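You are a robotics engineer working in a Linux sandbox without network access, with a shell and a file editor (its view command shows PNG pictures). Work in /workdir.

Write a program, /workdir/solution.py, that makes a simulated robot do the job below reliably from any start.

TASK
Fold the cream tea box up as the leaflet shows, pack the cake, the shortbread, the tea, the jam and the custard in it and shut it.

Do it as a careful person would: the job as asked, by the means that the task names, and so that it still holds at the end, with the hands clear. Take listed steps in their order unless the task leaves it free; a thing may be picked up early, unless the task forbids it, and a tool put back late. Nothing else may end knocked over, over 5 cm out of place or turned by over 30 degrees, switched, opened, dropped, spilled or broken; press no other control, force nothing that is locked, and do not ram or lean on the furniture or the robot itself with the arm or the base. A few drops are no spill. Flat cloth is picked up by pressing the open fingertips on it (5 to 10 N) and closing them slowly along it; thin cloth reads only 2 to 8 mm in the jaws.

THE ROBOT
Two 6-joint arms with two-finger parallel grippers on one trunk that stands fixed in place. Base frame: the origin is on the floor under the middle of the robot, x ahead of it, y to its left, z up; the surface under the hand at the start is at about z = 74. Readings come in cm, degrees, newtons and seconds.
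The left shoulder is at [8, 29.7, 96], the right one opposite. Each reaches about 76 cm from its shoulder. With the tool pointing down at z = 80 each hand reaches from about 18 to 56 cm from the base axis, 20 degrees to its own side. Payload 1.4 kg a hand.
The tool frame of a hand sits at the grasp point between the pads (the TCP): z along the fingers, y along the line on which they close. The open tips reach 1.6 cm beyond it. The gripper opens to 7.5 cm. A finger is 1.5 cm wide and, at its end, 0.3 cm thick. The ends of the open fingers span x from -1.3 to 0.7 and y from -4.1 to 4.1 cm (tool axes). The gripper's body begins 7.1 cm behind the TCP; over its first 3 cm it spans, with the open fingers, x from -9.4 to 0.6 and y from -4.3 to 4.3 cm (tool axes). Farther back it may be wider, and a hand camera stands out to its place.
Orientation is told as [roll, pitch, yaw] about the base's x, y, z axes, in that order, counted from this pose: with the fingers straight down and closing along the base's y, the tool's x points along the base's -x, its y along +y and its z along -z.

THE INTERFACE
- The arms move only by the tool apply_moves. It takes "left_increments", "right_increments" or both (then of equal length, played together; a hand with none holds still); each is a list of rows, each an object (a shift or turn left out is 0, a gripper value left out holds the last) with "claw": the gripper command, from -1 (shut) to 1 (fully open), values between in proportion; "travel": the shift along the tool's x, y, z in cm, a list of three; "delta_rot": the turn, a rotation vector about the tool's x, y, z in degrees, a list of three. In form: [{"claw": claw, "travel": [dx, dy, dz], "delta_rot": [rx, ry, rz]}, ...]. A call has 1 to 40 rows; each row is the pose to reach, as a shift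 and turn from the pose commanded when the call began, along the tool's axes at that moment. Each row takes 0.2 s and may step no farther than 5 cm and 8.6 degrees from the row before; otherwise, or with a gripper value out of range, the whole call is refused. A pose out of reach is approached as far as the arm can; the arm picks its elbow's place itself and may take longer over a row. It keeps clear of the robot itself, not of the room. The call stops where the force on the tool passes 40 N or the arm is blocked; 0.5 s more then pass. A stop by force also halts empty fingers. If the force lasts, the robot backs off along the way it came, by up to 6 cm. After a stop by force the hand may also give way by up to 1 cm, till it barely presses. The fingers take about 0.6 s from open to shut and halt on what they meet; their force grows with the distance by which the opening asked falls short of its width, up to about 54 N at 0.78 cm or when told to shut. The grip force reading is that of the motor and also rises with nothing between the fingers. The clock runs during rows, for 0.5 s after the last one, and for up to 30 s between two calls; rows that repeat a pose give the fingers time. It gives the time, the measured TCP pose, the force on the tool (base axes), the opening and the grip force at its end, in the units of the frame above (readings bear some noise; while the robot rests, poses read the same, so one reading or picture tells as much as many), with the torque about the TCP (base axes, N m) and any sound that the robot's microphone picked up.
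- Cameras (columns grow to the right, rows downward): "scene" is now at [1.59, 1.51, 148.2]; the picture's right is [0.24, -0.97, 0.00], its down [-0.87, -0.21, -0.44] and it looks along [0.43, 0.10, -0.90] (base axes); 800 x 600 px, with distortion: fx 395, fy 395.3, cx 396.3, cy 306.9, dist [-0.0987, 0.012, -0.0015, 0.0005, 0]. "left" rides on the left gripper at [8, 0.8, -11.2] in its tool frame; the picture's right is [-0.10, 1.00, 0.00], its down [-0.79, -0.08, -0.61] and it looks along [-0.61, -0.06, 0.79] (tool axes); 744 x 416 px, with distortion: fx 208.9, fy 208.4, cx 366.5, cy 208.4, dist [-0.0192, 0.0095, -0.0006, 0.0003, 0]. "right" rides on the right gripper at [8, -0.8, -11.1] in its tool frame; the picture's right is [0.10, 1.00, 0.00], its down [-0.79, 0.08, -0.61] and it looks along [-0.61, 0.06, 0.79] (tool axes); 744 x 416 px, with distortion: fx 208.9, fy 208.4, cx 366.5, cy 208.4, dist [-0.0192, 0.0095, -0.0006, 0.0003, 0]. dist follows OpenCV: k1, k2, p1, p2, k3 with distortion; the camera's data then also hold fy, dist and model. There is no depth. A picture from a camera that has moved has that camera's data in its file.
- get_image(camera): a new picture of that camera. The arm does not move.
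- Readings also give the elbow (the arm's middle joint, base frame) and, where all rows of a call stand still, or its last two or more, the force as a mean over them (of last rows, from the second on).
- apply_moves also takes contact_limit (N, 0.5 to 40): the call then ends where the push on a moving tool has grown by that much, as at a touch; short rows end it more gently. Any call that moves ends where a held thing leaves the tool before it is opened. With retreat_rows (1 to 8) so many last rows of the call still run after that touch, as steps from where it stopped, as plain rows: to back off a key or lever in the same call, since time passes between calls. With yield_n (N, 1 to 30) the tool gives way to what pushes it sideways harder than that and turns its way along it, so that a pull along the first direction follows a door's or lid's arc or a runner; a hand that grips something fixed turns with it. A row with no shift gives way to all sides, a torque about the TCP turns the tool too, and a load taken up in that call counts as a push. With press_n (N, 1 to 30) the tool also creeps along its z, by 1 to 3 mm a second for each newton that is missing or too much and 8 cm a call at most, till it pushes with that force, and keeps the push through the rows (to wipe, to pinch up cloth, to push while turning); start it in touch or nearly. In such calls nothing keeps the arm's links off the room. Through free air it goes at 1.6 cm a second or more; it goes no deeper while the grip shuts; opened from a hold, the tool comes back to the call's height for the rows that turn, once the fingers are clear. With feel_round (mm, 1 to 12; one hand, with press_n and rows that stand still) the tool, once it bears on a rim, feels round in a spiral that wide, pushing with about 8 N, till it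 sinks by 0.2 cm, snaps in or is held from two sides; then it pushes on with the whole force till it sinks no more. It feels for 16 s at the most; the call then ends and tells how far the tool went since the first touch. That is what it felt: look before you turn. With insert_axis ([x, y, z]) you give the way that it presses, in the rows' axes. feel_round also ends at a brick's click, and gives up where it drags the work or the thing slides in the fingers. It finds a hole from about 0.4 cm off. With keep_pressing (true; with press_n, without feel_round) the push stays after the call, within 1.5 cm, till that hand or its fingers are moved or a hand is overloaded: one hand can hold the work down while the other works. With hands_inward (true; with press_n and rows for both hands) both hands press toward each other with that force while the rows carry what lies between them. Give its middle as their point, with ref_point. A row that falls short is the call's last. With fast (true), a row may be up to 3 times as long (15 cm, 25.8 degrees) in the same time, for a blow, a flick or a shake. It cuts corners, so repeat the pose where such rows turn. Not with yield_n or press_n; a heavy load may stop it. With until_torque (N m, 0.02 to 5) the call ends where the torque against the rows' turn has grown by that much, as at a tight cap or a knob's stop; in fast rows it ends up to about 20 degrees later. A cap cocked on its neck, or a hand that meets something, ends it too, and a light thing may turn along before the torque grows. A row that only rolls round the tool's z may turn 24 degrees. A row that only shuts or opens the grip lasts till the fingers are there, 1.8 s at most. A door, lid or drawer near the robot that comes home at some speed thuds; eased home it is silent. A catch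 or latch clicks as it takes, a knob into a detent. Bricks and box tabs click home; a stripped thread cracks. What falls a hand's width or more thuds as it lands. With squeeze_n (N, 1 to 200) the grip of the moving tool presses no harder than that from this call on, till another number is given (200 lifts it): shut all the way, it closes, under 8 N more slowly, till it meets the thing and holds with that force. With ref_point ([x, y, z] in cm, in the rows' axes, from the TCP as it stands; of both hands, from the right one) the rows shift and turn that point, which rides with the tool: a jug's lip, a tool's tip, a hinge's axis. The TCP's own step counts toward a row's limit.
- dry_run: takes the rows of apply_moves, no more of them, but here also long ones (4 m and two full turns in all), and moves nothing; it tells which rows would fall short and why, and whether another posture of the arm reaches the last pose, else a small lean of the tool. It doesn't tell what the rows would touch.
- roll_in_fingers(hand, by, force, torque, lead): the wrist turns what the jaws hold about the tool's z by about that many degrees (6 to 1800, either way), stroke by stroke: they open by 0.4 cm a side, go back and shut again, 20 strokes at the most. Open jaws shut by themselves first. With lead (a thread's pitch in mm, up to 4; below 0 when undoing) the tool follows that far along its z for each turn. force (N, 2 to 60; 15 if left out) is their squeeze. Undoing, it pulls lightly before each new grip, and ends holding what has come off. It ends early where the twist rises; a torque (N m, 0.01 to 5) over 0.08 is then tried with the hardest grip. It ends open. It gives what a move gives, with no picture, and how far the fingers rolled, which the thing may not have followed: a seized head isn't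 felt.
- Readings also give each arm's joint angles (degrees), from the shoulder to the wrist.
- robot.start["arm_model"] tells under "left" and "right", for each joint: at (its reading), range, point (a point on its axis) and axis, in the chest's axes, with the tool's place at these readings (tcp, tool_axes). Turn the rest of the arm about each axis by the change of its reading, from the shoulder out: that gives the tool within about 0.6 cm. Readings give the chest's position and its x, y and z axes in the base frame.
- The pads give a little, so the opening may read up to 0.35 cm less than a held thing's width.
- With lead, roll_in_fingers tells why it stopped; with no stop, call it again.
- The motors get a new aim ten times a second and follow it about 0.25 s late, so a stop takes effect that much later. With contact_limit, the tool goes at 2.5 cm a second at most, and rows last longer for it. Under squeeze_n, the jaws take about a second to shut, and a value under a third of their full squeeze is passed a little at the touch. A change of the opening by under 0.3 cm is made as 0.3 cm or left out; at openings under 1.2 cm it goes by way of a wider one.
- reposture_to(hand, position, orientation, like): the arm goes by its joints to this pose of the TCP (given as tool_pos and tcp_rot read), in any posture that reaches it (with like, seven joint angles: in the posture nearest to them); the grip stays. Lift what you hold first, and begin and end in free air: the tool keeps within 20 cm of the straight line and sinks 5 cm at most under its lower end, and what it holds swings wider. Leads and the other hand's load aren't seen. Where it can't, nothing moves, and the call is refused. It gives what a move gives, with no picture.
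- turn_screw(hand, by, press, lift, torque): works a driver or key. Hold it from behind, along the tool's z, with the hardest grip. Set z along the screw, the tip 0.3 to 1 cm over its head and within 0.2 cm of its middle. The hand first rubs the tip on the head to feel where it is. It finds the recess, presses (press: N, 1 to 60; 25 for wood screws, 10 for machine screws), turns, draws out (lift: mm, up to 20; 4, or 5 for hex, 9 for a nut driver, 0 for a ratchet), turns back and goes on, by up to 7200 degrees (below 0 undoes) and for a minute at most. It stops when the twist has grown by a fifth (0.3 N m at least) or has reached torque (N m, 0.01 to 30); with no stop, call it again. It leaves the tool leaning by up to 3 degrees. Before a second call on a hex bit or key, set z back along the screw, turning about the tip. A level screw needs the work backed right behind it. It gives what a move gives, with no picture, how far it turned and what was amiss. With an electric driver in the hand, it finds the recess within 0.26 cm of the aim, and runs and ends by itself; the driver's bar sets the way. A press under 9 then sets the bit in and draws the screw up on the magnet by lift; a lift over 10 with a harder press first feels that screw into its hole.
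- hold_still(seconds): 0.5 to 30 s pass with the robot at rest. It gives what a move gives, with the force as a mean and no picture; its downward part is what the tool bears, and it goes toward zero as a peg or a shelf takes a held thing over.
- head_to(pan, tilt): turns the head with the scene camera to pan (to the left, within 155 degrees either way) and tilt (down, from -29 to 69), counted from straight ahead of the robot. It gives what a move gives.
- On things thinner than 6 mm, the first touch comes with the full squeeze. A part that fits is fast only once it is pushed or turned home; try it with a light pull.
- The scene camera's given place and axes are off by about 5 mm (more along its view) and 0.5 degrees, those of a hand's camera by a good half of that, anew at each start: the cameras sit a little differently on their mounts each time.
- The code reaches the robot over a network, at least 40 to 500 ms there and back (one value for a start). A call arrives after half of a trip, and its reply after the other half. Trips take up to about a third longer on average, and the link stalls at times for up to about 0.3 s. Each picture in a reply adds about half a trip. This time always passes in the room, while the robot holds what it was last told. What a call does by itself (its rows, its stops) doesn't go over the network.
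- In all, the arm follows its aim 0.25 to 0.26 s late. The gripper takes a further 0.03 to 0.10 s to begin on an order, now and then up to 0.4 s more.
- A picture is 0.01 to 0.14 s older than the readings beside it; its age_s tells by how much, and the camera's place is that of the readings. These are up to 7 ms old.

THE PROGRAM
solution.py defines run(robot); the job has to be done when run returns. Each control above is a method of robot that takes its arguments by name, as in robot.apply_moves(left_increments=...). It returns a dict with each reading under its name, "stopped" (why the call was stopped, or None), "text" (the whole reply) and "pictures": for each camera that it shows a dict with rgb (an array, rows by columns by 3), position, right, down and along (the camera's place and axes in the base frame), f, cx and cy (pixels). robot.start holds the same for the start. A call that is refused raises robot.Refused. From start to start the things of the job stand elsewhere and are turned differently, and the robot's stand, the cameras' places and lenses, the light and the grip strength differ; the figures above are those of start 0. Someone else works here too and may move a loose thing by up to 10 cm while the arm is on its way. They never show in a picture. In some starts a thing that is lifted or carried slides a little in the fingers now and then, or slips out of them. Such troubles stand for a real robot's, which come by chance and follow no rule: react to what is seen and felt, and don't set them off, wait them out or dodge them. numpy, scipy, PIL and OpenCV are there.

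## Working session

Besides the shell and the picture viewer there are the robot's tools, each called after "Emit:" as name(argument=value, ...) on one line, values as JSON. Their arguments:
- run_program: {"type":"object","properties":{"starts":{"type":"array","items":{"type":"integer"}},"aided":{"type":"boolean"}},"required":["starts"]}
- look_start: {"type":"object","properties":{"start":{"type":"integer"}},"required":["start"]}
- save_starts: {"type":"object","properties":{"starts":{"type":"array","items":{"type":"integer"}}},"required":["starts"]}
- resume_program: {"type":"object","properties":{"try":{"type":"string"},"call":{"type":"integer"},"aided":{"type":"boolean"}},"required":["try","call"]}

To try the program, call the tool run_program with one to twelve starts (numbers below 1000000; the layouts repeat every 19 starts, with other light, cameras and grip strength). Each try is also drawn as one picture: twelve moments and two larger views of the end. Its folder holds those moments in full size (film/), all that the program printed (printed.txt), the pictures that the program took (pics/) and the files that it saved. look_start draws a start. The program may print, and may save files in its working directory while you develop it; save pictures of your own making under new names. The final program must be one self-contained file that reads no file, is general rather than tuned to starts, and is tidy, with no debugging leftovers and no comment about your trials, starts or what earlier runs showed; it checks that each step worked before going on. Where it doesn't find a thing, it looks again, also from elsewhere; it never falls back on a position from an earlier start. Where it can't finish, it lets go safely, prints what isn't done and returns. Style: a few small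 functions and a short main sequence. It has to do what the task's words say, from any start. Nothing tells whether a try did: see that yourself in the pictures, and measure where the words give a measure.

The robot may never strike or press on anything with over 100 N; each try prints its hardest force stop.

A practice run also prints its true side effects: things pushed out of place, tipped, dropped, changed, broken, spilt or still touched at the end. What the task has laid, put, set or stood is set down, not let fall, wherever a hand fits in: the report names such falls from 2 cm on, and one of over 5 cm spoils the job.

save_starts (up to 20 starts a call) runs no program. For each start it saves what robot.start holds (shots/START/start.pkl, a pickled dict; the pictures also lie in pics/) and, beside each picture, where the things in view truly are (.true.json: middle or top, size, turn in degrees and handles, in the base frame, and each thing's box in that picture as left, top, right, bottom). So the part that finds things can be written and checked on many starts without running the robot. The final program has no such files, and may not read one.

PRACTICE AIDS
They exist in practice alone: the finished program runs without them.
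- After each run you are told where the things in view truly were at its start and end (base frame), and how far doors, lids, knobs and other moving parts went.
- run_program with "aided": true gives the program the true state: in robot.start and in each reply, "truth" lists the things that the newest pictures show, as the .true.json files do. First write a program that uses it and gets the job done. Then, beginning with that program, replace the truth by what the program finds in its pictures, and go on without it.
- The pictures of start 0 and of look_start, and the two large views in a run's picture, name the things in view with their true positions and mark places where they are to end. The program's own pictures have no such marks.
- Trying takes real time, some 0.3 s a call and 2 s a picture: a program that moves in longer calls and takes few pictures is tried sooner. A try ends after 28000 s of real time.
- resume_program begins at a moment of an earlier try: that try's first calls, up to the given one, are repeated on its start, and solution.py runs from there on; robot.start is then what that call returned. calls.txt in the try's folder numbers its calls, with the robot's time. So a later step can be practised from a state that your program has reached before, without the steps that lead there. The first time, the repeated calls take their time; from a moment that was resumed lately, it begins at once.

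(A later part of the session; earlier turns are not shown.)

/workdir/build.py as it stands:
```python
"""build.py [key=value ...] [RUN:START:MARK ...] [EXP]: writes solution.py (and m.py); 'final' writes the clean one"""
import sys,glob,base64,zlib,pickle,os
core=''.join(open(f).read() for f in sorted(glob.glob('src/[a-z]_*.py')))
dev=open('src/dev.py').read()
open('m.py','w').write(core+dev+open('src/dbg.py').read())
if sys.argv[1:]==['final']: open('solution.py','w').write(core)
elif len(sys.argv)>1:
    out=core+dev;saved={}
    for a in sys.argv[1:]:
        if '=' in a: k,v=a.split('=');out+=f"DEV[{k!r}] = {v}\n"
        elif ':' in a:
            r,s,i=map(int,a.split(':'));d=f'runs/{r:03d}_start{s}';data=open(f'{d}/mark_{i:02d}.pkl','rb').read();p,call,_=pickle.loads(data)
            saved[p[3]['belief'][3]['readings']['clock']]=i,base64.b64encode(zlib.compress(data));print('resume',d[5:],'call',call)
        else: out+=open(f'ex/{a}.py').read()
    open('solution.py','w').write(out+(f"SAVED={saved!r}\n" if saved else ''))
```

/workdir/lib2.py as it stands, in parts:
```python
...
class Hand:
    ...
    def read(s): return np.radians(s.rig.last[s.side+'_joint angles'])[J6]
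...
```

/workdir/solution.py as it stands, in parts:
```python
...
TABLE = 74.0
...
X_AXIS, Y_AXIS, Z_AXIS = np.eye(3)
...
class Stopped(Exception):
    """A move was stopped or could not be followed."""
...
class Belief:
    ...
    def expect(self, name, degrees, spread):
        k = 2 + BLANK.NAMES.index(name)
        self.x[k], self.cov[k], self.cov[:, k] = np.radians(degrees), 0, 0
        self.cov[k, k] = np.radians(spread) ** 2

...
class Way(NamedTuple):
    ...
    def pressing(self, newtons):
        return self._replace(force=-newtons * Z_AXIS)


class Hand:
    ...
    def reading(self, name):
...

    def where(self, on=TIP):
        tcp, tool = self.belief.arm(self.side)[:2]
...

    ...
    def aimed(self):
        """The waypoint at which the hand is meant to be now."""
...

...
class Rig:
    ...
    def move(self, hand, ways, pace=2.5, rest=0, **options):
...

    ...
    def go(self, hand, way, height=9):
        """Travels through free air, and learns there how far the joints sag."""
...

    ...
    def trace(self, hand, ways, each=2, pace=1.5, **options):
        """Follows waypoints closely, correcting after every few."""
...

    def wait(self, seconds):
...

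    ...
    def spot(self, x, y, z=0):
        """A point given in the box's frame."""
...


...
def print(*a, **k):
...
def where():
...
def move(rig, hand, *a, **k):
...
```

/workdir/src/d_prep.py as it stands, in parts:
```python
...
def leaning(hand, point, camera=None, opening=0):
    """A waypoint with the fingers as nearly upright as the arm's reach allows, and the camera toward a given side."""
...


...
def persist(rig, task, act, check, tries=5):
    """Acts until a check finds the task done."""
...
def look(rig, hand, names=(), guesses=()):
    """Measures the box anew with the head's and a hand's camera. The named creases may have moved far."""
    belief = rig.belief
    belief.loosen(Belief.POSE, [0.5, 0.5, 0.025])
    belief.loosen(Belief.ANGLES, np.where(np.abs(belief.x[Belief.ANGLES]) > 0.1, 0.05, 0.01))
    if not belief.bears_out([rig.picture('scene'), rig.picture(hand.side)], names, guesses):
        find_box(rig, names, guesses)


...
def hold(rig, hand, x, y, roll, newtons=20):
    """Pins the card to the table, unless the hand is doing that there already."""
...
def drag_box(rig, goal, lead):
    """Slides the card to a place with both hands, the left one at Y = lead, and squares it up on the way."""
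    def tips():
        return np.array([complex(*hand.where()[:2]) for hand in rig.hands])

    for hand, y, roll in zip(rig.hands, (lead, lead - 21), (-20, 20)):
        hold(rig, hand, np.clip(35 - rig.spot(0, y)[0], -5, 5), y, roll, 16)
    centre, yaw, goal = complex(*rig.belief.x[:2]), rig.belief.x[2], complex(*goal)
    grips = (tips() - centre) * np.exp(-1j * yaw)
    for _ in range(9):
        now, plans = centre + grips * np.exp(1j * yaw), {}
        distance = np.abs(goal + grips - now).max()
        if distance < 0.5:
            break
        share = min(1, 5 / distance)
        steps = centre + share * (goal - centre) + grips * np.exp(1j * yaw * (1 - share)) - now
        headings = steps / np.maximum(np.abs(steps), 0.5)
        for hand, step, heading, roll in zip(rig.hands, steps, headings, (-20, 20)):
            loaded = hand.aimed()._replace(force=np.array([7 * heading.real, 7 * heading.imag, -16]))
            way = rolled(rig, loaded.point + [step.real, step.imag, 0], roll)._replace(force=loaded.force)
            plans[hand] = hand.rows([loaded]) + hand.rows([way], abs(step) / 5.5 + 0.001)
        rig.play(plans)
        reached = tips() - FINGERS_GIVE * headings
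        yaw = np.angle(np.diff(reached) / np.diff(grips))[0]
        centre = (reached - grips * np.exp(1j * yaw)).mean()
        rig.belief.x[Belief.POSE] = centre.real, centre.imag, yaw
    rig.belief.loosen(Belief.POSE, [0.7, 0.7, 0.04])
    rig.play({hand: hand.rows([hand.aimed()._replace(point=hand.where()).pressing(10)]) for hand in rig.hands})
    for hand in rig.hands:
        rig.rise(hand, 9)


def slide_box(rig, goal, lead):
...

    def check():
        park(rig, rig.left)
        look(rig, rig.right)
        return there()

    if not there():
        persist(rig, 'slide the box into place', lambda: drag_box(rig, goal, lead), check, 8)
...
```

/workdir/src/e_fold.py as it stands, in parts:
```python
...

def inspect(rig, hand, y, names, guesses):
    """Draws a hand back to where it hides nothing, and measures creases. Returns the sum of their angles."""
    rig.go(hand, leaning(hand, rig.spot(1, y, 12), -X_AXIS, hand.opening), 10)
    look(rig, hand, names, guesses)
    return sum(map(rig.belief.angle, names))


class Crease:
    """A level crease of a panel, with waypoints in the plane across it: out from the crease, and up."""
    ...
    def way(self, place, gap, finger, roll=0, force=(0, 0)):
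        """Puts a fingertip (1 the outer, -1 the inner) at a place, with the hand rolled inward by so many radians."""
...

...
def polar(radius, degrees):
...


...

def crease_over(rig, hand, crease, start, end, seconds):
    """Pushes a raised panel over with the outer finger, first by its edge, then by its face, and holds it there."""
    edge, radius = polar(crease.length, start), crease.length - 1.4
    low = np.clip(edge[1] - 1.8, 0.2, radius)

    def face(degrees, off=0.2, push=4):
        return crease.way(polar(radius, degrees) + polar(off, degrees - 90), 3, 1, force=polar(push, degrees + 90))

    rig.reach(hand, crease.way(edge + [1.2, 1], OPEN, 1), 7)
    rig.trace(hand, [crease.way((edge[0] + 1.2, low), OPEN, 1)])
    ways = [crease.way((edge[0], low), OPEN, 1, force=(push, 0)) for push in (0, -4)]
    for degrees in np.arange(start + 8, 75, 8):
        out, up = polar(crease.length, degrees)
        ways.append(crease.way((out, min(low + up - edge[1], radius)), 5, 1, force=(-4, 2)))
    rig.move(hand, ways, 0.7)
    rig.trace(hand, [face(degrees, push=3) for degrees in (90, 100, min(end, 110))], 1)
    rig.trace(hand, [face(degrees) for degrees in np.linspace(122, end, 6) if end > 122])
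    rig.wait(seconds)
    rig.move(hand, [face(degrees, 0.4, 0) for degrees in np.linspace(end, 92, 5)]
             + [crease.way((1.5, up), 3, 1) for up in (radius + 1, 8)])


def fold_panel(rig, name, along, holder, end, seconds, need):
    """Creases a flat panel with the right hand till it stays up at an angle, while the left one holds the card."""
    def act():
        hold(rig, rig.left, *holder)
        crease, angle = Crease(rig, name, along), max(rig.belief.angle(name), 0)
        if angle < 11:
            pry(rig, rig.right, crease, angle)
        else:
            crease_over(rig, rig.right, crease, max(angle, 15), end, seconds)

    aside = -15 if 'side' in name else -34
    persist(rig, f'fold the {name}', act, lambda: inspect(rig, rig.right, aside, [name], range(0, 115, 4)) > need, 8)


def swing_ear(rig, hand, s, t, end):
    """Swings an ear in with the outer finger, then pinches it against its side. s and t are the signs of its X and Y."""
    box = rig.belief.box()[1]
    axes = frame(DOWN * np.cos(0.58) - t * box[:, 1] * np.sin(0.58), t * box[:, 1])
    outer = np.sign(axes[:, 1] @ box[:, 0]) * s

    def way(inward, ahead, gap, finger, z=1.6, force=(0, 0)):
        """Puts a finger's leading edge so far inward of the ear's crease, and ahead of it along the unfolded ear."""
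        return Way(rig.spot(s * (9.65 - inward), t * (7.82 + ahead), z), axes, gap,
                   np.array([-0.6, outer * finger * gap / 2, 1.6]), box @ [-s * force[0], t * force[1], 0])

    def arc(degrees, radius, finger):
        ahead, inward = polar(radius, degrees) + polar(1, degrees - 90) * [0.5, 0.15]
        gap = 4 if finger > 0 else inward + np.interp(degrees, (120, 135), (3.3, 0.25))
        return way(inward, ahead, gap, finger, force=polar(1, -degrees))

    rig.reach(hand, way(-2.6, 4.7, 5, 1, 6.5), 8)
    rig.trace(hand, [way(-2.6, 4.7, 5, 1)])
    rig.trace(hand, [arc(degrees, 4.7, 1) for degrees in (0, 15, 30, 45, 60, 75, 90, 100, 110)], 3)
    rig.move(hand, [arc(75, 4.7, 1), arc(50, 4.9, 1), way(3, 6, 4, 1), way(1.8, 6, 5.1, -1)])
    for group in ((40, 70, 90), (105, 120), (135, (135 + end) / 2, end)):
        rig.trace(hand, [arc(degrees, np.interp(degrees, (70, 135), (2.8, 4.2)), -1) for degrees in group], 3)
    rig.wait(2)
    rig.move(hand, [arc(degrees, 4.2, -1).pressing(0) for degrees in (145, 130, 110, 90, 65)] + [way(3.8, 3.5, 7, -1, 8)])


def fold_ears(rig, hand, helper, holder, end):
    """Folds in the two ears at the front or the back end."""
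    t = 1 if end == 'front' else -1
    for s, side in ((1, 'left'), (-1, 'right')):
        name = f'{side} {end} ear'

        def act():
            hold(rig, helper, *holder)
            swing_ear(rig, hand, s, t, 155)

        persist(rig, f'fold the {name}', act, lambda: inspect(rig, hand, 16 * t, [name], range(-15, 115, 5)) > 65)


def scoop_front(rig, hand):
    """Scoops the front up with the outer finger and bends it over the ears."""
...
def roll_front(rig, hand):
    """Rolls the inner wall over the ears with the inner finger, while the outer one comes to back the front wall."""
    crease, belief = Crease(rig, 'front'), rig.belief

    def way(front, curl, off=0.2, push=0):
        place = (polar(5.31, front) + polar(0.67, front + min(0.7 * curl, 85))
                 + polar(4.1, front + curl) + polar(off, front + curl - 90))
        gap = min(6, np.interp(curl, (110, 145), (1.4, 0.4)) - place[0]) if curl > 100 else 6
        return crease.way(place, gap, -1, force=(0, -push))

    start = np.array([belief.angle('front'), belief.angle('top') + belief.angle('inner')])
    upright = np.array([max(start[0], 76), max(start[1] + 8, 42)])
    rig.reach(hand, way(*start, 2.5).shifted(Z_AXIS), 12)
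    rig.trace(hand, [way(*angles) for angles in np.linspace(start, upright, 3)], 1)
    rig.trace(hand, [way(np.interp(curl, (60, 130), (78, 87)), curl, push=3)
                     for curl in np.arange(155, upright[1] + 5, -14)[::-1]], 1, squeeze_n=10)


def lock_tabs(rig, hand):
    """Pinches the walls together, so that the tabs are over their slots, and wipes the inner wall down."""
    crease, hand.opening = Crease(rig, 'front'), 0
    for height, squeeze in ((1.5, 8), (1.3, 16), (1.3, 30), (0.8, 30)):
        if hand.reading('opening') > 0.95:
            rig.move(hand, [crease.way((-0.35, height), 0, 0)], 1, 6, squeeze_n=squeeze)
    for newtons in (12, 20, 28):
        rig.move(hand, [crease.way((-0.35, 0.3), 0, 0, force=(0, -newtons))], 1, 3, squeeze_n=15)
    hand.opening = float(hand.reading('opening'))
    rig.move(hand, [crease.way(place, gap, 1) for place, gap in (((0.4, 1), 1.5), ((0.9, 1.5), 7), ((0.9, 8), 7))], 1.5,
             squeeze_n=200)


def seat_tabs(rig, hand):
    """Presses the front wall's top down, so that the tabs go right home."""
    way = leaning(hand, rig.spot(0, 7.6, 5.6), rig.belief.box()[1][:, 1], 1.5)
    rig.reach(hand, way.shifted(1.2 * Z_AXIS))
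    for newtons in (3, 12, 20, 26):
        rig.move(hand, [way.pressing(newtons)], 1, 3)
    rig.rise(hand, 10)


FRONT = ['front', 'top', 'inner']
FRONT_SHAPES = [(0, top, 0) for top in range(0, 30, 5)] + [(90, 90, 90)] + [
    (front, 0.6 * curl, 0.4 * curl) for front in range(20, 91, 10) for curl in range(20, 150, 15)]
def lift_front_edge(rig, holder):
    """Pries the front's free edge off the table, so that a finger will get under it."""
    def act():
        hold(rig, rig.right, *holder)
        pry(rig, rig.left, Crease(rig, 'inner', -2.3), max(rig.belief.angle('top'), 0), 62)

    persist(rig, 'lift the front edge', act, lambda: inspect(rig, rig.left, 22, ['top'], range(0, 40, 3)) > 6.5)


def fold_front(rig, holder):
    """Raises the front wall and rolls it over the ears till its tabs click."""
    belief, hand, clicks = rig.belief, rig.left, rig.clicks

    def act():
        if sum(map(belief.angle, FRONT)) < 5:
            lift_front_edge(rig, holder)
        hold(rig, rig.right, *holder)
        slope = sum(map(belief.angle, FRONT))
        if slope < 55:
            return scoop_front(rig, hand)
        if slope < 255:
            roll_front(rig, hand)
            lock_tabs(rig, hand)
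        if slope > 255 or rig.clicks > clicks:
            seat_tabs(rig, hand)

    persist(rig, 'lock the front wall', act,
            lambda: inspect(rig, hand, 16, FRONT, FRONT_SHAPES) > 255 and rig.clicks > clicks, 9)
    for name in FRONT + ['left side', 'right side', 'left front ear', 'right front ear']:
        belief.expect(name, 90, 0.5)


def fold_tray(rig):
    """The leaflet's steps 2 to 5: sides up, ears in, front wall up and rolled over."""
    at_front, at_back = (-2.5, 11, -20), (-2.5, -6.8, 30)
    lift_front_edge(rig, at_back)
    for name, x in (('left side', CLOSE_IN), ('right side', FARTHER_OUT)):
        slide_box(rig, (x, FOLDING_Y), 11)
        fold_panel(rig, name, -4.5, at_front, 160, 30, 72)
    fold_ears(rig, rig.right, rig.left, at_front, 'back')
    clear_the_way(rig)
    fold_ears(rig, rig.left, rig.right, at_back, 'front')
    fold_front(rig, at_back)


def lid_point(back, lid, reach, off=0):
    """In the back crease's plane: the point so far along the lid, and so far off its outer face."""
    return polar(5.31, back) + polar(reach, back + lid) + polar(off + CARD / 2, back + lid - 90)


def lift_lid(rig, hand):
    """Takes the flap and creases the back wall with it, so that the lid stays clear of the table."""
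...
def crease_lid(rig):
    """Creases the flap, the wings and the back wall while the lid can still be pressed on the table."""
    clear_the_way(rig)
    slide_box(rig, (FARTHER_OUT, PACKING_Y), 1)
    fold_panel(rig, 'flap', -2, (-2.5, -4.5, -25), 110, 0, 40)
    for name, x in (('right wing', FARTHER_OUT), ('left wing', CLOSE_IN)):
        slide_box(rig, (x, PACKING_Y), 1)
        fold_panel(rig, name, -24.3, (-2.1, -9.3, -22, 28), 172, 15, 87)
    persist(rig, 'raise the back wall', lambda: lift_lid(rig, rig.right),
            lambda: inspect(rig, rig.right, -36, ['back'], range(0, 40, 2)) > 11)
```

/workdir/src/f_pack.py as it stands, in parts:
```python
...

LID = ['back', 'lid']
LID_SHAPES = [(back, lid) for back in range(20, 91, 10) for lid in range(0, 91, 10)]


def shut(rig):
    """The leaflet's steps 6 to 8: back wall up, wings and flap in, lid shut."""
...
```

```bash
cd /workdir; python3 - <<'E'
import re
p='src/e_fold.py'; s=open(p).read()
def rep(a,b,n=1):
    global s
    assert s.count(a)>=1,a
    if n==1: assert s.count(a)==1,a
    s=s.replace(a,b)
rep('''def inspect(rig, hand, y, names, guesses):
    """Draws a hand back to where it hides nothing, and measures creases. Returns the sum of their angles."""
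    rig.go(hand, leaning(hand, rig.spot(1, y, 12), -X_AXIS, hand.opening), 10)
''','''class Bend(NamedTuple):
    """How far, how hard and how long a crease is bent, and the least angle at which it must stay."""
    end: float
    newtons: float
    seconds: float
    need: float


SIDE, WING, FLAP = Bend(150, 18, 30, 78), Bend(172, 4, 15, 87), Bend(110, 4, 0, 40)
EARS = {'front': Bend(160, 1, 5, 76), 'back': Bend(168, 1, 12, 86)}


def inspect(rig, hand, y, names, guesses, camera=-X_AXIS):
    """Draws a hand back to where it hides nothing, and measures creases. Returns the sum of their angles."""
    rig.go(hand, leaning(hand, rig.spot(1, y, 12), camera, hand.opening), 10)
''')
rep('def crease_over(rig, hand, crease, start, end, seconds):','def crease_over(rig, hand, crease, start, bend):')
rep('edge, radius = polar(crease.length, start), crease.length - 1.4\n','edge, radius, end = polar(crease.length, start), crease.length - 1.4, bend.end\n')
rep('''    rig.wait(seconds)
    rig.move(hand, [face(degrees, 0.4, 0)''','''    rig.move(hand, [face(end, push=bend.newtons)], 1)
    rig.wait(bend.seconds)
    rig.move(hand, [face(degrees, 0.4, 0)''')
rep('def fold_panel(rig, name, along, holder, end, seconds, need):','def fold_panel(rig, name, along, holder, bend):')
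rep('crease_over(rig, rig.right, crease, max(angle, 15), end, seconds)','crease_over(rig, rig.right, crease, max(angle, 15), bend)')
rep('''    aside = -15 if 'side' in name else -34
    persist(rig, f'fold the {name}', act, lambda: inspect(rig, rig.right, aside, [name], range(0, 115, 4)) > need, 8)
''','''    def check():
        aside, camera = {SIDE: (-15, -Y_AXIS), WING: (-32, -Y_AXIS), FLAP: (-34, -X_AXIS)}[bend]
        return inspect(rig, rig.right, aside, [name], range(0, 115, 4), camera) > bend.need

    persist(rig, f'fold the {name}', act, check, 8)
''')
rep('def swing_ear(rig, hand, s, t, end):','def swing_ear(rig, hand, s, t, bend):')
rep('(135, (135 + end) / 2, end)):','np.linspace(135, bend.end, 3)):')
rep('    rig.wait(2)\n','    rig.wait(bend.seconds)\n')
rep('''    t = 1 if end == 'front' else -1
''','''    t, bend = 1 if end == 'front' else -1, EARS[end]
''')
rep('swing_ear(rig, hand, s, t, 155)','swing_ear(rig, hand, s, t, bend)')
rep("range(-15, 115, 5)) > 65)","range(-15, 115, 5)) > bend.need)")
rep('''+ polar(4.1, front + curl) + polar(off''','''+ polar(np.interp(curl, (50, 90), (3.3, 3.9)), front + curl) + polar(off''')
rep('''    rig.trace(hand, [way(np.interp(curl, (60, 130), (78, 87)), curl, push=3)
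                     for curl in np.arange(155, upright[1] + 5, -14)[::-1]], 1, squeeze_n=10)
''','''    for curl in np.arange(155, upright[1] + 5, -14)[::-1]:
        goal = way(np.interp(curl, (60, 130), (78, 87)), curl, push=2)
        rig.trace(hand, [goal], squeeze_n=10)
        if (hand.where(goal.on) - goal.point)[2] > 1.6:
            raise Stopped('the inner wall is caught on the ears')
''')
a=s.index('def lock_tabs'); b=s.index('def seat_tabs')
s=s[:a]+'''def lock_tabs(rig, hand):
    """Pinches the walls together, so that the tabs are over their slots, and wipes the inner wall down."""
    crease, clicks, hand.opening = Crease(rig, 'front'), rig.clicks, 0
    for height, squeeze in ((1.5, 8), (1.3, 16), (1.3, 30), (0.8, 30)):
        if hand.reading('opening') > 0.95:
            rig.move(hand, [crease.way((-0.35, height), 0, 0)], 1, 6, squeeze_n=squeeze)
    if not 0.7 < hand.reading('opening') < 1.3:
        raise Stopped('the two walls are not together between the fingers')
    for newtons in (10, 16, 22):
        if rig.clicks == clicks:
            rig.move(hand, [crease.way((-0.35, 0.3), 0, 0, force=(0, -newtons))], 1, 3, squeeze_n=15)


def release_front(rig, hand, helper):
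    """Opens the fingers wide inside the box and lifts them out, while the other hand holds the box down."""
    crease, hand.opening = Crease(rig, 'front'), float(hand.reading('opening'))
    rig.move(helper, [helper.aimed().pressing(20)])
    low, gap = hand.where()[2] - TABLE, max(hand.opening, 1.5)
    stages = ((0.4, low, gap), (0.9, low + 0.5, 7), (0.9, max(low + 2, 8), 7))
    rig.move(hand, [crease.way((out, up), gap, 1) for out, up, gap in stages], 1.5, squeeze_n=200)


'''+s[b:]
rep("range(0, 40, 3)) > 6.5)","range(0, 40, 2)) > 3.5)")
a=s.index('def fold_front'); b=s.index('def fold_tray')
s=s[:a]+'''def fold_front(rig, holder):
    """Raises the front wall and rolls it over the ears till its tabs click."""
    belief, hand, clicks, scoops = rig.belief, rig.left, rig.clicks, itertools.count()

    def slope():
        return sum(map(belief.angle, FRONT))

    def act():
        if slope() < 20 and next(scoops):
            lift_front_edge(rig, holder)
        hold(rig, rig.right, *holder)
        if slope() < 55:
            return scoop_front(rig, hand)
        try:
            roll_front(rig, hand)
            lock_tabs(rig, hand)
        except Stopped as why:
            print(f'Stopped while rolling the front wall over: {why}')
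        release_front(rig, hand, rig.right)

    persist(rig, 'lock the front wall', act, lambda: inspect(rig, hand, 16, FRONT, FRONT_SHAPES) > 245, 9)
    persist(rig, 'seat the tabs', lambda: seat_tabs(rig, hand),
            lambda: inspect(rig, hand, 16, FRONT, FRONT_SHAPES) > 245 and rig.clicks > clicks, 3)
    for name in FRONT + ['left side', 'right side', 'left front ear', 'right front ear']:
        belief.expect(name, 90, 0.5)


'''+s[b:]
rep("fold_panel(rig, name, -4.5, at_front, 160, 30, 72)","fold_panel(rig, name, -4.5, at_front, SIDE)")
rep("(-2.5, -4.5, -25), 110, 0, 40)","(-2.5, -4.5, -25), FLAP)")
rep("(-2.1, -9.3, -22, 28), 172, 15, 87)","(-2.1, -9.3, -22, 28), WING)")
rep('''    persist(rig, 'raise the back wall', lambda: lift_lid(rig, rig.right),
            lambda: inspect(rig, rig.right, -36, ['back'], range(0, 40, 2)) > 11)
''','''    persist(rig, 'raise the back wall', lambda: lift_lid(rig, rig.right),
            lambda: inspect(rig, rig.right, -36, LID, LIFTED_SHAPES) > 13)
''')
rep('''def lid_point(''','''LID = ['back', 'lid']
LIFTED_SHAPES = [(back, lid) for back in range(0, 40, 3) for lid in range(0, 40 - back, 6)]


def lid_point(''')
open(p,'w').write(s)
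p='src/f_pack.py'; s=open(p).read()
rep("LID = ['back', 'lid']\n","")
open(p,'w').write(s)
p='src/d_prep.py'; s=open(p).read()
rep("> 0.1, 0.05, 0.01))","> 0.1, 0.025, 0.01))")
rep("hold(rig, hand, np.clip(35 - rig.spot(0, y)[0], -5, 5), y, roll, 16)","hold(rig, hand, np.clip(35 - rig.spot(0, y)[0], -5, 5), y, roll, 11)")
rep("[7 * heading.real, 7 * heading.imag, -16]","[5 * heading.real, 5 * heading.imag, -11]")
rep(".pressing(10)]) for hand",".pressing(7)]) for hand")
open(p,'w').write(s)
E
python3 build.py cheat=1 67:9:16 67:4:16 67:10:16; ls -la solution.py
```

```text
resume 067_start9 call 170
resume 067_start4 call 199
resume 067_start10 call 217
-rw-r--r-- 1 agent agent 180944 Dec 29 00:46 solution.py
```

Emit:
resume_program(try="067_start9", call=170, aided=true)

```text
start 9: the program ran to its end; ended at 982 s after 365 calls; force stops 0; side effects: none; picture: runs/068_start9/film.png
truly, at the start (base frame, cm): cream tea box middle [39.3, -10.7, 74.1], turned 177.0 degrees; cake middle [24.3, 31.7, 75.2], turned 40.0 degrees; cream tea box inside top [39.3, -10.8, 74.3], turned 177.0 degrees; shortbread middle [30.7, 14.3, 75.0], turned -126.0 degrees; tea middle [47.9, 35.7, 74.9], turned -82.0 degrees; jam middle [53.3, 17.2, 75.0], turned -121.0 degrees; custard middle [43.6, 19.3, 75.2], turned 138.0 degrees; cream tea box right front ear middle [27.6, 0.7, 74.1], turned to -0.0 degrees (shut 90.0, open 0.0); cream tea box right side middle [27.0, -10.0, 74.1], turned to 0.0 degrees (shut 90.0, open 0.0); cream tea box front wall middle [39.9, 0.1, 74.1], turned to -0.0 degrees (shut 90.0, open 0.0); cream tea box wall top middle [40.1, 3.1, 74.1], turned to -0.0 degrees (shut 90.0, open 0.0); cream tea box right back ear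 middle [26.4, -20.7, 74.1], turned to 0.0 degrees (shut 90.0, open 0.0); cream tea box inner wall middle [40.2, 6.1, 74.1], turned to -0.0 degrees (shut 90.0, open 0.0); cream tea box back wall middle [38.7, -21.5, 74.1], turned to -0.0 degrees (shut 90.0, open 0.0); cream tea box left front ear middle [52.2, -0.6, 74.1], turned to -0.0 degrees (shut 90.0, open 0.0); cream tea box left side middle [51.6, -11.4, 74.1], turned to 0.0 degrees (shut 90.0, open 0.0)
truly, at the end (base frame, cm): cream tea box middle [37.9, -10.8, 74.2], turned -179.0 degrees; cake middle [24.3, 31.7, 75.2], turned 40.0 degrees; cream tea box inside top [37.9, -11.0, 74.3], turned -179.0 degrees; shortbread middle [33.9, 29.2, 75.0], turned 179.0 degrees; tea middle [47.9, 35.7, 74.9], turned -82.0 degrees; jam middle [27.6, 21.7, 75.0], turned -170.0 degrees; custard middle [43.6, 19.3, 75.2], turned 138.0 degrees; cream tea box inner wall middle [37.7, -0.1, 81.5], turned to 6.5 degrees (shut 90.0, open 0.0); cream tea box wall top middle [37.7, 0.6, 78.6], turned to 46.3 degrees (shut 90.0, open 0.0); cream tea box right back ear middle [31.2, -18.3, 76.9], turned to 100.1 degrees (shut 90.0, open 0.0); cream tea box front wall middle [37.7, -1.0, 76.2], turned to 51.2 degrees (shut 90.0, open 0.0); cream tea box back wall middle [38.1, -21.6, 74.2], turned to 0.0 degrees (shut 90.0, open 0.0); cream tea box right front ear middle [30.9, -3.1, 76.9], turned to 89.7 degrees (shut 90.0, open 0.0); cream tea box right side middle [28.2, -11.0, 76.8], turned to 88.3 degrees (shut 90.0, open 0.0); cream tea box left front ear middle [50.0, -2.3, 77.0], turned to -82.1 degrees (shut 90.0, open 0.0); cream tea box left back ear middle [50.4, -18.7, 77.0], turned to -83.0 degrees (shut 90.0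, open 0.0)
truly, parts that move: cream tea box right front ear turns from 90 (shut) to 0 (open) degrees: -0 at the start, -63.2 to 153.2 on the way, 89.7 at the end; cream tea box right side turns from 90 (shut) to 0 (open) degrees: 0 at the start, 0 to 157.7 on the way, 88.3 at the end; cream tea box front wall turns from 90 (shut) to 0 (open) degrees: -0 at the start, -0.1 to 90.5 on the way, 51.2 at the end; cream tea box wall top turns from 90 (shut) to 0 (open) degrees: -0 at the start, -0 to 81 on the way, 46.3 at the end; cream tea box right back ear turns from 90 (shut) to 0 (open) degrees: 0 at the start, -63.5 to 167.9 on the way, 100.1 at the end; cream tea box inner wall turns from 90 (shut) to 0 (open) degrees: -0 at the start, -0.8 to 20.8 on the way, 6.5 at the end; cream tea box back wall turns from 90 (shut) to 0 (open) degrees: -0 at the start, -1.4 to 0.6 on the way, 0 at the end; cream tea box left front ear turns from 90 (shut) to 0 (open) degrees: -0 at the start, -140 to -0 on the way, -82.1 at the end
Stopped while rolling the front wall over: the inner wall is caught on the ears
Stopped while rolling the front wall over: the inner wall is caught on the ears
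Stopped while rolling the front wall over: the inner wall is caught on the ears
Stopped while rolling the front wall over: the inner wall is caught on the ears
Stopped while rolling the front wall over: the inner wall is caught on the ears
Stopped while rolling the front wall over: the inner wall is caught on the ears
Stopped while rolling the front wall over: the inner wall is caught on the ears
Stopped while rolling the front wall over: the inner wall is caught on the ears
Gave up: could not lock the front wall. Not done: fold tray, crease lid, pack, shut
```

```bash
cd /workdir; d=$(ls -d runs/* | tail -1); echo $d; cut -c1-200 $d/steps.log
```

```text
runs/068_start9
#16 fold the left side c170 t278
 look 189 0.90 [36.2 -11.6 -2.] err [0.6 0.7 1.2] LS:16?/15
 look 204 0.87 [36. -11.6 -2.] err [0.6 0.7 0.6] LS:95?/98 LFE:-38/0 LBE:-39/1
#17 slide_box c204 t360
#17 slide the box into place c204 t360
 look 220 0.95 [38.2 -11.6 -1.] err [0.6 0.7 0.6]
#18 fold the right side c220 t389
 look 236 0.86 [38.1 -11.7 -1.] err [0.7 0.8 0.5] RS:15/16
 look 254 0.76 [38.4 -11.7 0.] err [0.6 0.7 0.5] RS:94/92 RFE:-34/2 RBE:-34?/1
#19 fold the left back ear c254 t472
 look 270 0.70 [38.4 -11.7 0.] err [0.6 0.7 0.5] LBE:-30/110 RBE:-34?/1
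 look 286 0.74 [38.4 -11.7 0.] err [0.7 0.8 0.9] LBE:-83?/110 RBE:-34?/1
#20 fold the right back ear c286 t552
 look 300 0.75 [38.6 -11.7 1.] err [0.6 0.7 0.6] LBE:-83?/111 RBE:-4/-4
 look 317 0.87 [38.6 -11.7 1.] err [0.6 0.8 0.6] LFE:-38/-46 LBE:-83?/112 RBE:100/102
#21 clear_the_way c317 t642
#22 fold the left front ear c319 t650
 look 338 0.87 [38.3 -11.3 1.] err [0.7 0.8 1.] LFE:-30/90 LBE:-83?/113
 look 353 0.90 [38.2 -11.1 1.] err [0.7 0.7 1.] LFE:-82?/91 LBE:-83/115
#23 fold the right front ear c353 t720
 look 370 0.77 [38.1 -11. 1.] err [0.7 0.8 1.2] LFE:-82?/92 RFE:-21?/-19
 !! 380 swing_ear+21 stopped in row 5 (left hand): the held thing left the tool
 look 388 0.82 [38.1 -10.9 1.] err [0.6 0.8 1.4] LFE:-82?/93 RFE:91?/92
#24 lock the front wall c388 t788
 look 403 0.76 [38. -10.9 1.] err [0.7 0.8 1.2] front:50/51 top:28/20 inner:6/13 LFE:-82?/93
>> Stopped while rolling the front wall over: the inner wall is caught on the ears
 look 419 0.91 [38. -10.8 1.] err [0.7 0.7 1.2] front:51/51 top:38/26 inner:6/21 LFE:-86?/93
>> Stopped while rolling the front wall over: the inner wall is caught on the ears
 look 435 0.89 [38. -10.8 1.] err [0.7 0.7 1.1] front:51/51 top:42/27 inner:6/25 LFE:-82?/93
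>> Stopped while rolling the front wall over: the inner wall is caught on the ears
 look 451 0.92 [38. -10.8 1.] err [0.7 0.7 1.2] front:51/51 top:44/27 inner:6/25 LFE:-82?/93
>> Stopped while rolling the front wall over: the inner wall is caught on the ears
 look 469 0.91 [38. -10.8 1.] err [0.7 0.7 1.2] front:51/51 top:45/28 inner:6/25 LFE:-82?/93
>> Stopped while rolling the front wall over: the inner wall is caught on the ears
 look 485 0.92 [37.9 -10.7 1.] err [0.7 0.6 1.2] front:51/52 top:45/28 inner:6/25 LFE:-82?/93
>> Stopped while rolling the front wall over: the inner wall is caught on the ears
 look 503 0.91 [37.9 -10.7 1.] err [0.7 0.6 1.2] front:51/51 top:46/30 inner:6/25 LFE:-82?/93
>> Stopped while rolling the front wall over: the inner wall is caught on the ears
 look 519 0.91 [37.9 -10.7 1.] err [0.7 0.6 1.1] front:51/51 top:46/31 inner:6/25 LFE:-82?/92
>> Stopped while rolling the front wall over: the inner wall is caught on the ears
 look 533 0.91 [37.9 -10.7 1.] err [0.7 0.6 1.1] front:51/51 top:46/30 inner:6/25 LFE:-82?/92
>> Gave up: could not lock the front wall. Not done: fold tray, crease lid, pack, shut
end 535 t982 real 937 cpu 72 [37.9 -10.8 1.] err [0.7 0.7 1.1] LFE:-82/92
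```

```bash
cd /workdir; d=runs/068_start9; grep "crease_over" $d/moves.log | cut -c1-170 | sed -n 1,12p; grep "roll_front" $d/moves.log | cut -c1-170 | sed -n 1,34p
```

```text
191 crease_over+9 r aim [12.2 -4.5 0.4] tips [8.5 -4.5 0.3] [16. -4.5 0.3] F [1. -0. 4.] w 7.5 0.2 |
192 crease_over+14 r aim [8.9 -4.5 4.] tips [7.3 -4.5 3.7] [12.4 -4.4 3.8] F [9. 3. -2.] w 5.08 1.8 | [36. -11.6 -2.] TILT 2 z 74.4 front:2 LS:56 RFE:2
193 crease_over+15 r aim [8.3 -4.5 4.1] tips [7.6 -4.6 4.1] [10.6 -4.6 4.2] F [8. 2. -1.] w 3.01 1.8 | front:-0 LS:76
194 crease_over+15 r aim [7.7 -4.5 4.] tips [6.2 -4.6 4.3] [9.3 -4.6 4.4] F [8. 1. -1.] w 3.01 1.3 | LS:92
195 crease_over+15 r aim [7. -4.5 3.9] tips [5.8 -4.6 4.2] [8.8 -4.6 4.2] F [9. 1. 2.] w 3.01 1.8 | LS:96
196 crease_over+16 r aim [5.9 -4.5 3.4] tips [4.2 -4.5 3.3] [7.3 -4.5 3.3] F [7. 0. 2.] w 3.01 1.3 | LS:123
197 crease_over+16 r aim [5.3 -4.5 2.9] tips [3.6 -4.5 2.9] [6.6 -4.5 2.8] F [8. 0. 2.] w 3.01 1.3 | LS:135
198 crease_over+16 r aim [4.9 -4.5 2.3] tips [3.6 -4.4 2.8] [6.6 -4.4 2.8] F [6. 1. 5.] w 2.99 0.9 | LFE:-2 LBE:-2
199 crease_over+17 r aim [4.9 -4.5 2.3] tips [2.9 -4.7 2.3] [5.9 -4.7 2.3] F [9. 0. 16.] w 3.04 3.0 | LS:140 LFE:-6 LBE:-6
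201 crease_over+19 r aim [9.7 -4.5 8.2] tips [8. -4.3 8.] [11. -4.3 8.] F [-0. 1. -2.] w 2.99 0.0 | LS:95 LFE:-38 LBE:-39
238 crease_over+8 r aim [-12.2 -4.5 2.6] tips [-15.6 -4.1 2.5] [-8.1 -4.1 2.6] F [-0. 1. -2.] w 7.5 0.0 |
239 crease_over+8 r aim [-12.2 -4.5 2.7] tips [-15.5 -4.1 2.8] [-8. -4.1 2.9] F [-0. 0. -3.] w 7.5 0.1 |
405 roll_front+12 l aim [-0. 17.4 9.] tips [-0.1 20.5 8.8] [-0.1 14.4 8.8] F [1. -0. -2.] w 6.03 0.0 | [38. -10.8 1.]
406 roll_front+13 l aim [-0. 15.1 8.2] tips [0.2 18. 8.8] [0.1 12. 8.8] F [-5. 5. -0.] w 6.03 0.2 | front:54 top:30
407 roll_front+13 l aim [-0. 13. 8.8] tips [0.1 16.2 8.9] [0.2 10.2 8.9] F [-6. 6. 0.] w 6.03 0.0 | front:63 top:32
408 roll_front+13 l aim [-0. 10.9 8.9] tips [0.1 14.1 9.] [0.2 8.1 8.9] F [-5. 6. -1.] w 6.03 0.1 | front:77
409 roll_front+16 l aim [-0. 9.7 8.5] tips [-0.2 13. 8.3] [-0.2 7. 8.3] F [-3. 4. 1.] w 6.03 0.0 | front:83 top:38 inner:8
410 roll_front+16 l aim [-0. 8.7 7.8] tips [-0.2 11.8 7.9] [-0.2 5.8 7.8] F [-5. 8. 2.] w 6.0 0.1 | front:90 top:42
411 roll_front+16 l aim [-0. 7.8 6.9] tips [-0.1 11.1 7.] [-0.2 5.1 6.9] F [-6. 8. 3.] w 6.0 0.0 | top:55 inner:13 LFE:-90
412 roll_front+16 l aim [-0. 7.3 5.8] tips [-0.2 10.8 6.4] [-0.2 4.8 6.3] F [-3. 8. 5.] w 5.98 0.1 | top:66 inner:15 RFE:93
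413 roll_front+16 l aim [-0. 6.8 4.6] tips [-0.3 10. 5.8] [-0.2 4.7 5.7] F [-2. 6. 10.] w 5.31 0.1 | top:70 inner:21
414 roll_front+16 l aim [-0. 6.8 3.6] tips [-0.2 9.3 5.6] [-0.2 4.7 5.6] F [4. 3. 16.] w 4.6 0.1 | top:72 inner:19 LFE:-86
421 roll_front+12 l aim [0. 16.9 9.4] tips [-0.1 19.7 9.3] [-0.1 13.7 9.4] F [-2. -0. 1.] w 6.0 0.0 | front:51 top:38
422 roll_front+13 l aim [0. 14.5 8.2] tips [-0.1 17.5 8.3] [-0.1 11.5 8.3] F [-5. 4. 1.] w 6.0 0.0 |
423 roll_front+13 l aim [0. 12.4 8.7] tips [-0.1 15.8 8.7] [-0.1 9.8 8.7] F [-4. 6. 0.] w 6.0 0.1 | front:63
424 roll_front+13 l aim [0. 10.3 8.7] tips [-0.2 13.5 8.7] [-0.2 7.5 8.6] F [-6. 6. -1.] w 6.0 0.0 | front:77 top:42 inner:7 LFE:-82
425 roll_front+16 l aim [0. 9.7 8.5] tips [-0.2 12.9 8.4] [-0.1 6.9 8.3] F [-5. 6. 2.] w 6.0 0.0 | top:50 inner:9
426 roll_front+16 l aim [0. 8.6 7.8] tips [-0.2 11.7 7.9] [-0.2 5.7 7.8] F [-5. 7. 1.] w 6.0 0.0 | front:84 top:54
427 roll_front+16 l aim [0. 7.8 6.9] tips [-0.1 10.6 6.9] [-0.2 4.6 6.9] F [-6. 7. 2.] w 6.0 0.0 | front:90 top:61 inner:12 LFE:-84
428 roll_front+16 l aim [0. 7.3 5.8] tips [-0.1 10.4 6.] [-0.1 4.4 6.] F [-7. 8. 3.] w 6.0 0.1 | top:71 inner:15 RS:88
429 roll_front+16 l aim [-0. 6.8 4.6] tips [-0.1 9.8 5.6] [-0.1 4.4 5.6] F [-6. 8. 7.] w 5.36 0.0 | top:73 inner:18
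430 roll_front+16 l aim [0. 6.8 3.6] tips [-0.2 9.2 5.5] [-0.2 4.4 5.6] F [-1. 5. 14.] w 4.71 0.1 | top:75 LFE:-82
437 roll_front+12 l aim [-0. 16.5 9.6] tips [0. 19. 9.4] [0. 13. 9.5] F [-1. 1. 2.] w 6.03 0.0 | front:51 top:42
438 roll_front+12 l aim [-0. 16.5 9.6] tips [-0.1 19.4 9.5] [-0.1 13.4 9.5] F [-6. 5. -1.] w 6.03 0.1 |
439 roll_front+13 l aim [0. 14.2 8.2] tips [-0.1 17.1 8.3] [-0.2 11. 8.3] F [-5. 5. -0.] w 6.03 0.1 | front:53
440 roll_front+13 l aim [0. 12.1 8.6] tips [-0. 15.2 8.7] [-0.1 9.2 8.7] F [-5. 5. -0.] w 6.03 0.1 | front:65
441 roll_front+13 l aim [0. 10. 8.6] tips [-0.2 13.3 8.6] [-0.1 7.2 8.6] F [-5. 6. -0.] w 6.03 0.0 | front:76 top:47
442 roll_front+16 l aim [0. 8.6 7.8] tips [-0.2 11.8 7.7] [-0.2 5.7 7.7] F [-5. 6. 1.] w 6.03 0.0 | front:81 top:58 inner:10
443 roll_front+16 l aim [-0. 7.8 6.9] tips [-0. 10.6 6.8] [-0.1 4.6 6.8] F [-6. 7. 1.] w 6.03 0.1 | front:89 top:64
444 roll_front+16 l aim [-0. 7.3 5.8] tips [-0.1 10.4 6.] [-0.1 4.4 6.] F [-5. 6. 3.] w 6.0 0.0 | top:73 inner:15
445 roll_front+16 l aim [-0. 6.8 4.6] tips [-0.1 9.7 5.7] [-0.1 4.4 5.6] F [-5. 9. 7.] w 5.36 0.0 | top:76 inner:16
446 roll_front+16 l aim [-0. 6.8 3.6] tips [-0.1 9.1 5.5] [-0.1 4.4 5.5] F [3. -0. 16.] w 4.71 0.1 | top:78
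453 roll_front+12 l aim [0. 16.4 9.7] tips [0. 18.9 9.6] [0.1 13. 9.7] F [-2. 2. 1.] w 5.98 0.1 | front:51 top:44
454 roll_front+12 l aim [-0. 16.4 9.7] tips [0. 19. 9.6] [0. 13. 9.6] F [-0. 1. -0.] w 5.98 0.0 |
455 roll_front+12 l aim [-0. 16.4 9.7] tips [-0.3 19.5 9.7] [-0.3 13.5 9.6] F [-5. 4. -0.] w 5.98 0.0 |
456 roll_front+12 l aim [0. 16.4 9.7] tips [0.2 19.3 9.7] [0.2 13.3 9.8] F [-4. 4. -1.] w 5.98 0.0 |
```

```bash
cd /workdir; d=runs/068_start9; grep "RS:" $d/moves.log | cut -c1-190 | sed -n 1,40p; echo; grep "RS:\|LS:" runs/067_start4/moves.log | cut -c1-190 | tail -32
```

```text
231 pry+14 r aim [-10.6 -4.5 2.3] tips [-13.3 -4.6 3.8] [-9.8 -4.7 0.5] F [-2. 1. 13.] w 4.83 15.3 | RS:46
232 pry+16 r aim [-11.9 -4.5 0.2] tips [-17.4 -4.8 0.4] [-10. -4.8 0.1] F [-3. 3. 20.] w 7.45 0.1 | RS:15
 look 236 0.86 [38.1 -11.7 -1.] err [0.7 0.8 0.5] RS:15/16
242 crease_over+14 r aim [-8.8 -4.5 3.9] tips [-11.4 -4.3 4.2] [-6.3 -4.4 4.2] F [-8. -3. -1.] w 5.06 1.9 | TILT 1 z 74.4 RS:67 RFE:-0
243 crease_over+15 r aim [-8.4 -4.5 4.1] tips [-10.3 -4.5 4.3] [-7.2 -4.5 4.2] F [-8. -1. 3.] w 3.06 1.8 | [38.4 -11.7 -1.] RS:80
244 crease_over+15 r aim [-7.7 -4.5 4.] tips [-9.7 -4.5 4.] [-6.6 -4.5 3.9] F [-7. -2. 3.] w 3.06 1.8 | RS:87
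245 crease_over+15 r aim [-7. -4.5 3.9] tips [-8.6 -4.5 3.9] [-5.6 -4.6 3.9] F [-8. 0. 3.] w 3.06 1.6 | RS:99
246 crease_over+16 r aim [-5.9 -4.5 3.4] tips [-7. -4.5 3.3] [-3.9 -4.5 3.4] F [-6. -1. 4.] w 3.04 0.7 | RS:126
247 crease_over+16 r aim [-5.3 -4.5 2.9] tips [-6.5 -4.5 2.9] [-3.5 -4.5 2.9] F [-7. -2. 6.] w 3.04 1.0 | RS:135
248 crease_over+16 r aim [-4.9 -4.5 2.3] tips [-6.4 -4.5 2.7] [-3.3 -4.5 2.7] F [-7. -2. 10.] w 3.06 2.0 | RS:138 RFE:-4 RBE:-3
249 crease_over+17 r aim [-4.9 -4.5 2.3] tips [-6.1 -4.5 2.5] [-3.1 -4.5 2.5] F [-10. 1. 16.] w 3.08 2.8 | RS:141 RFE:-8 RBE:-8
251 crease_over+19 r aim [-9.7 -4.5 8.1] tips [-10.2 -3.8 7.9] [-7.2 -3.8 8.] F [0. -0. -2.] w 3.01 0.2 | [38.4 -11.7 0.] RS:94 RFE:-34 RBE:-34
 look 254 0.76 [38.4 -11.7 0.] err [0.6 0.7 0.5] RS:94/92 RFE:-34/2 RBE:-34?/1
290 swing_ear+18 r aim [-3.1 -10. 1.3] tips [-13.4 -12.8 3.3] [-9.5 -13. 1.9] F [-6. -17. 34.] w 4.14 7.2 | RS:82
291 swing_ear+18 r aim [-3.2 -7.2 1.3] tips [-11. -9.6 1.2] [-7.2 -9.7 0.4] F [-2. -12. 17.] w 3.91 0.0 | RS:87 RBE:-10
292 swing_ear+19 r aim [-10.4 -14.3 1.3] tips [-13.9 -12.7 0.7] [-8.8 -12.4 0.7] F [3. 1. -1.] w 5.13 0.0 | [38.6 -11.7 1.] RS:94 RBE:-4
295 swing_ear+21 r aim [-9.3 -4.3 1.3] tips [-10.3 -4.6 1.] [-9.1 -4.6 1.] F [4. -0. -2.] w 1.24 0.0 | RS:91
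312 swing_ear+21 r aim [-9.3 -4.3 1.3] tips [-10.1 -4.7 1.1] [-8.9 -4.7 1.1] F [4. -2. -2.] w 1.24 0.1 | RS:87 RBE:168
363 swing_ear+21 l aim [-9.7 8.8 1.3] tips [-6.9 9. 1.1] [-13.4 9. 1.2] F [-2. 2. 2.] w 6.55 0.1 | RS:85
365 swing_ear+21 l aim [-9. 4.5 1.3] tips [-8.5 4.8 1.1] [-10.3 4.8 1.1] F [-2. 3. 2.] w 1.82 0.0 | RS:92 RFE:-21
383 swing_ear+23 l aim [-9.3 11.8 7.7] tips [-6.5 11.4 7.2] [-13.4 11.5 7.3] F [-1. -1. -2.] w 6.97 0.2 | RS:86 RFE:91
428 roll_front+16 l aim [0. 7.3 5.8] tips [-0.1 10.4 6.] [-0.1 4.4 6.] F [-7. 8. 3.] w 6.0 0.1 | top:71 inner:15 RS:88

280 crease_over+14 r aim [-8.9 -4.5 4.] tips [-11.2 -4.3 4.4] [-6.2 -4.3 4.4] F [-8. -1. -0.] w 5.03 1.0 | [38.4 -12.1 -2.] TILT 2 z 74.4 RS:65
281 crease_over+15 r aim [-8.4 -4.5 4.1] tips [-10.3 -4.5 4.2] [-7.3 -4.5 4.2] F [-8. -0. 2.] w 3.08 1.7 | RS:76
282 crease_over+15 r aim [-7.7 -4.5 4.] tips [-9.3 -4.5 4.1] [-6.3 -4.6 4.1] F [-7. -2. 4.] w 3.06 2.2 | RS:86
283 crease_over+15 r aim [-7. -4.5 3.9] tips [-8.8 -4.6 3.8] [-5.8 -4.6 3.7] F [-7. -1. 3.] w 3.06 1.8 | RS:92
284 crease_over+16 r aim [-5.8 -4.5 3.3] tips [-7.3 -4.5 3.3] [-4.3 -4.5 3.3] F [-7. -1. 4.] w 3.06 1.7 | RS:117
285 crease_over+16 r aim [-5.1 -4.5 2.6] tips [-6.4 -4.5 2.6] [-3.4 -4.5 2.6] F [-8. -1. 6.] w 3.06 1.5 | RS:136 RFE:-1
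286 crease_over+16 r aim [-4.5 -4.5 1.7] tips [-6.3 -4.5 2.4] [-3.3 -4.5 2.4] F [-7. 0. 13.] w 3.06 2.3 | RS:139 RFE:-4 RBE:-4
288 crease_over+18 r aim [-9.7 -4.5 8.2] tips [-10.1 -3.8 8.1] [-7.1 -3.8 8.2] F [1. -0. -2.] w 3.03 0.1 | RS:86 RFE:-8 RBE:-8
 look 291 0.82 [38.4 -12.1 -2.] err [0.5 1. 1.7] RS:86/70 RFE:-8/3 RBE:-8?/2
295 swing_ear+18 r aim [3.1 -10. 1.3] tips [1.1 -10. 1.2] [5. -9.9 1.2] F [4. -2. -2.] w 3.94 0.1 | TILT 1 z 74.2 LS:92 LBE:74
296 swing_ear+18 r aim [3.2 -7.2 1.3] tips [1.5 -7.1 1.4] [5.4 -7.1 1.5] F [-4. -2. 0.] w 3.94 0.1 | LS:88 LBE:113
298 swing_ear+21 r aim [9.7 -8.8 1.3] tips [5.7 -8.9 0.8] [12.2 -8.9 0.5] F [6. -2. -3.] w 6.55 0.3 | LS:83 LBE:90
299 swing_ear+21 r aim [9.6 -6.8 1.3] tips [6.4 -6.8 1.3] [13.2 -6.7 1.4] F [2. -1. -2.] w 6.85 0.1 | LS:79 LBE:114
300 swing_ear+21 r aim [8.8 -4.7 1.3] tips [8.2 -5.3 1.6] [10.4 -5.4 1.6] F [-6. -2. 1.] w 2.16 0.2 | LS:86 LBE:151
313 swing_ear+18 r aim [-3.2 -7.2 1.3] tips [-5.2 -7.1 1.3] [-1.2 -7.1 1.3] F [4. -2. 0.] w 3.98 0.0 | RS:90 RBE:114
315 swing_ear+21 r aim [-9.7 -8.8 1.3] tips [-12.6 -8.7 1.3] [-6. -8.7 1.4] F [-2. -1. 3.] w 6.54 0.0 | RS:88 RBE:90
317 swing_ear+21 r aim [-8.8 -4.7 1.3] tips [-10.2 -5.1 1.1] [-8. -5.1 1.1] F [4. -2. 0.] w 2.17 0.1 | RS:84 RBE:154
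319 swing_ear+23 r aim [-9.4 -11.8 7.7] tips [-12.5 -11.9 7.9] [-5.5 -11.9 8.] F [-0. 2. -2.] w 6.99 0.1 | RS:83 RBE:87
326 hold+7 r aim [-2.5 -6.8 0.3] tips [-2.6 -6.9 0.1] F [0. -3. 21.] w 0.0 37.1 | LS:80
333 swing_ear+18 l aim [3.1 10. 1.3] tips [5. 10. 1.] [1. 10. 1.] F [-0. 2. -2.] w 4.0 0.4 | LS:90 LFE:77
334 swing_ear+18 l aim [3.2 7.2 1.3] tips [5.8 6.9 2.2] [1.8 6.8 2.1] F [-5. 6. 1.] w 3.99 0.1 | LS:82 LFE:117
347 swing_ear+18 l aim [-5.4 12.6 1.3] tips [-3.2 12.2 1.5] [-7.2 12.2 1.4] F [-5. 2. 2.] w 4.04 0.5 | RS:91 RFE:32
350 swing_ear+19 l aim [-10.4 14.3 1.3] tips [-7.9 14.6 1.1] [-13. 14.6 1.1] F [3. -3. -2.] w 5.14 0.1 | [38.2 -11.6 -1.] RS:87 RFE:55
355 swing_ear+23 l aim [-9.3 11.8 7.7] tips [-5.6 11.6 7.9] [-12.6 11.5 7.8] F [-2. -0. -1.] w 7.0 0.0 | RS:82 RFE:84
391 lock_tabs+5 l aim [-0. 7.8 1.4] tips [-0.3 7.9 5.1] [-0.3 6.8 5.1] F [-1. 3. 18.] w 1.05 26.4 | front:91 top:38 inner:97 LFE:92 RS:85 RFE:92
 look 400 0.85 [38.1 -11.6 -1.] err [0.5 1. 1.4] front:53/52 top:26/46 inner:57/36 RS:85/71
415 roll_front+14 l aim [0. 7.1 2.] tips [0.1 8.4 2.] [0.1 5.6 2.] F [3. -4. 3.] w 2.81 5.4 | front:89 top:44 inner:108 RS:86
419 lock_tabs+7 l aim [0. 7.8 0.4] tips [-0.2 8.2 1.2] [-0.2 7.4 1.2] F [0. 0. 24.] w 0.85 22.4 | top:60 inner:119 RS:88
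429 roll_front+13 l aim [0. 7.7 6.2] tips [0. 9.5 6.1] [0. 5.9 6.1] F [-6. 7. 0.] w 3.6 0.0 | front:61 top:36 inner:77 LFE:89 RS:86
432 roll_front+14 l aim [0. 6.8 2.6] tips [-0.1 11.6 2.4] [-0.1 7.8 2.] F [2. 5. 6.] w 3.84 2.2 | front:14 top:50 inner:98 LFE:86 RS:88
433 roll_front+14 l aim [0. 7.1 2.] tips [-1. 7.9 0.8] [-1.1 5. 0.8] F [6. -4. 1.] w 2.86 0.2 | front:14 top:54 inner:126 RS:84
434 lock_tabs+5 l aim [0. 7.8 1.6] tips [-1. 6.1 0.5] F [3. -2. -1.] w 0.0 40.6 | front:17 top:33 inner:71 LFE:87 RS:82
```

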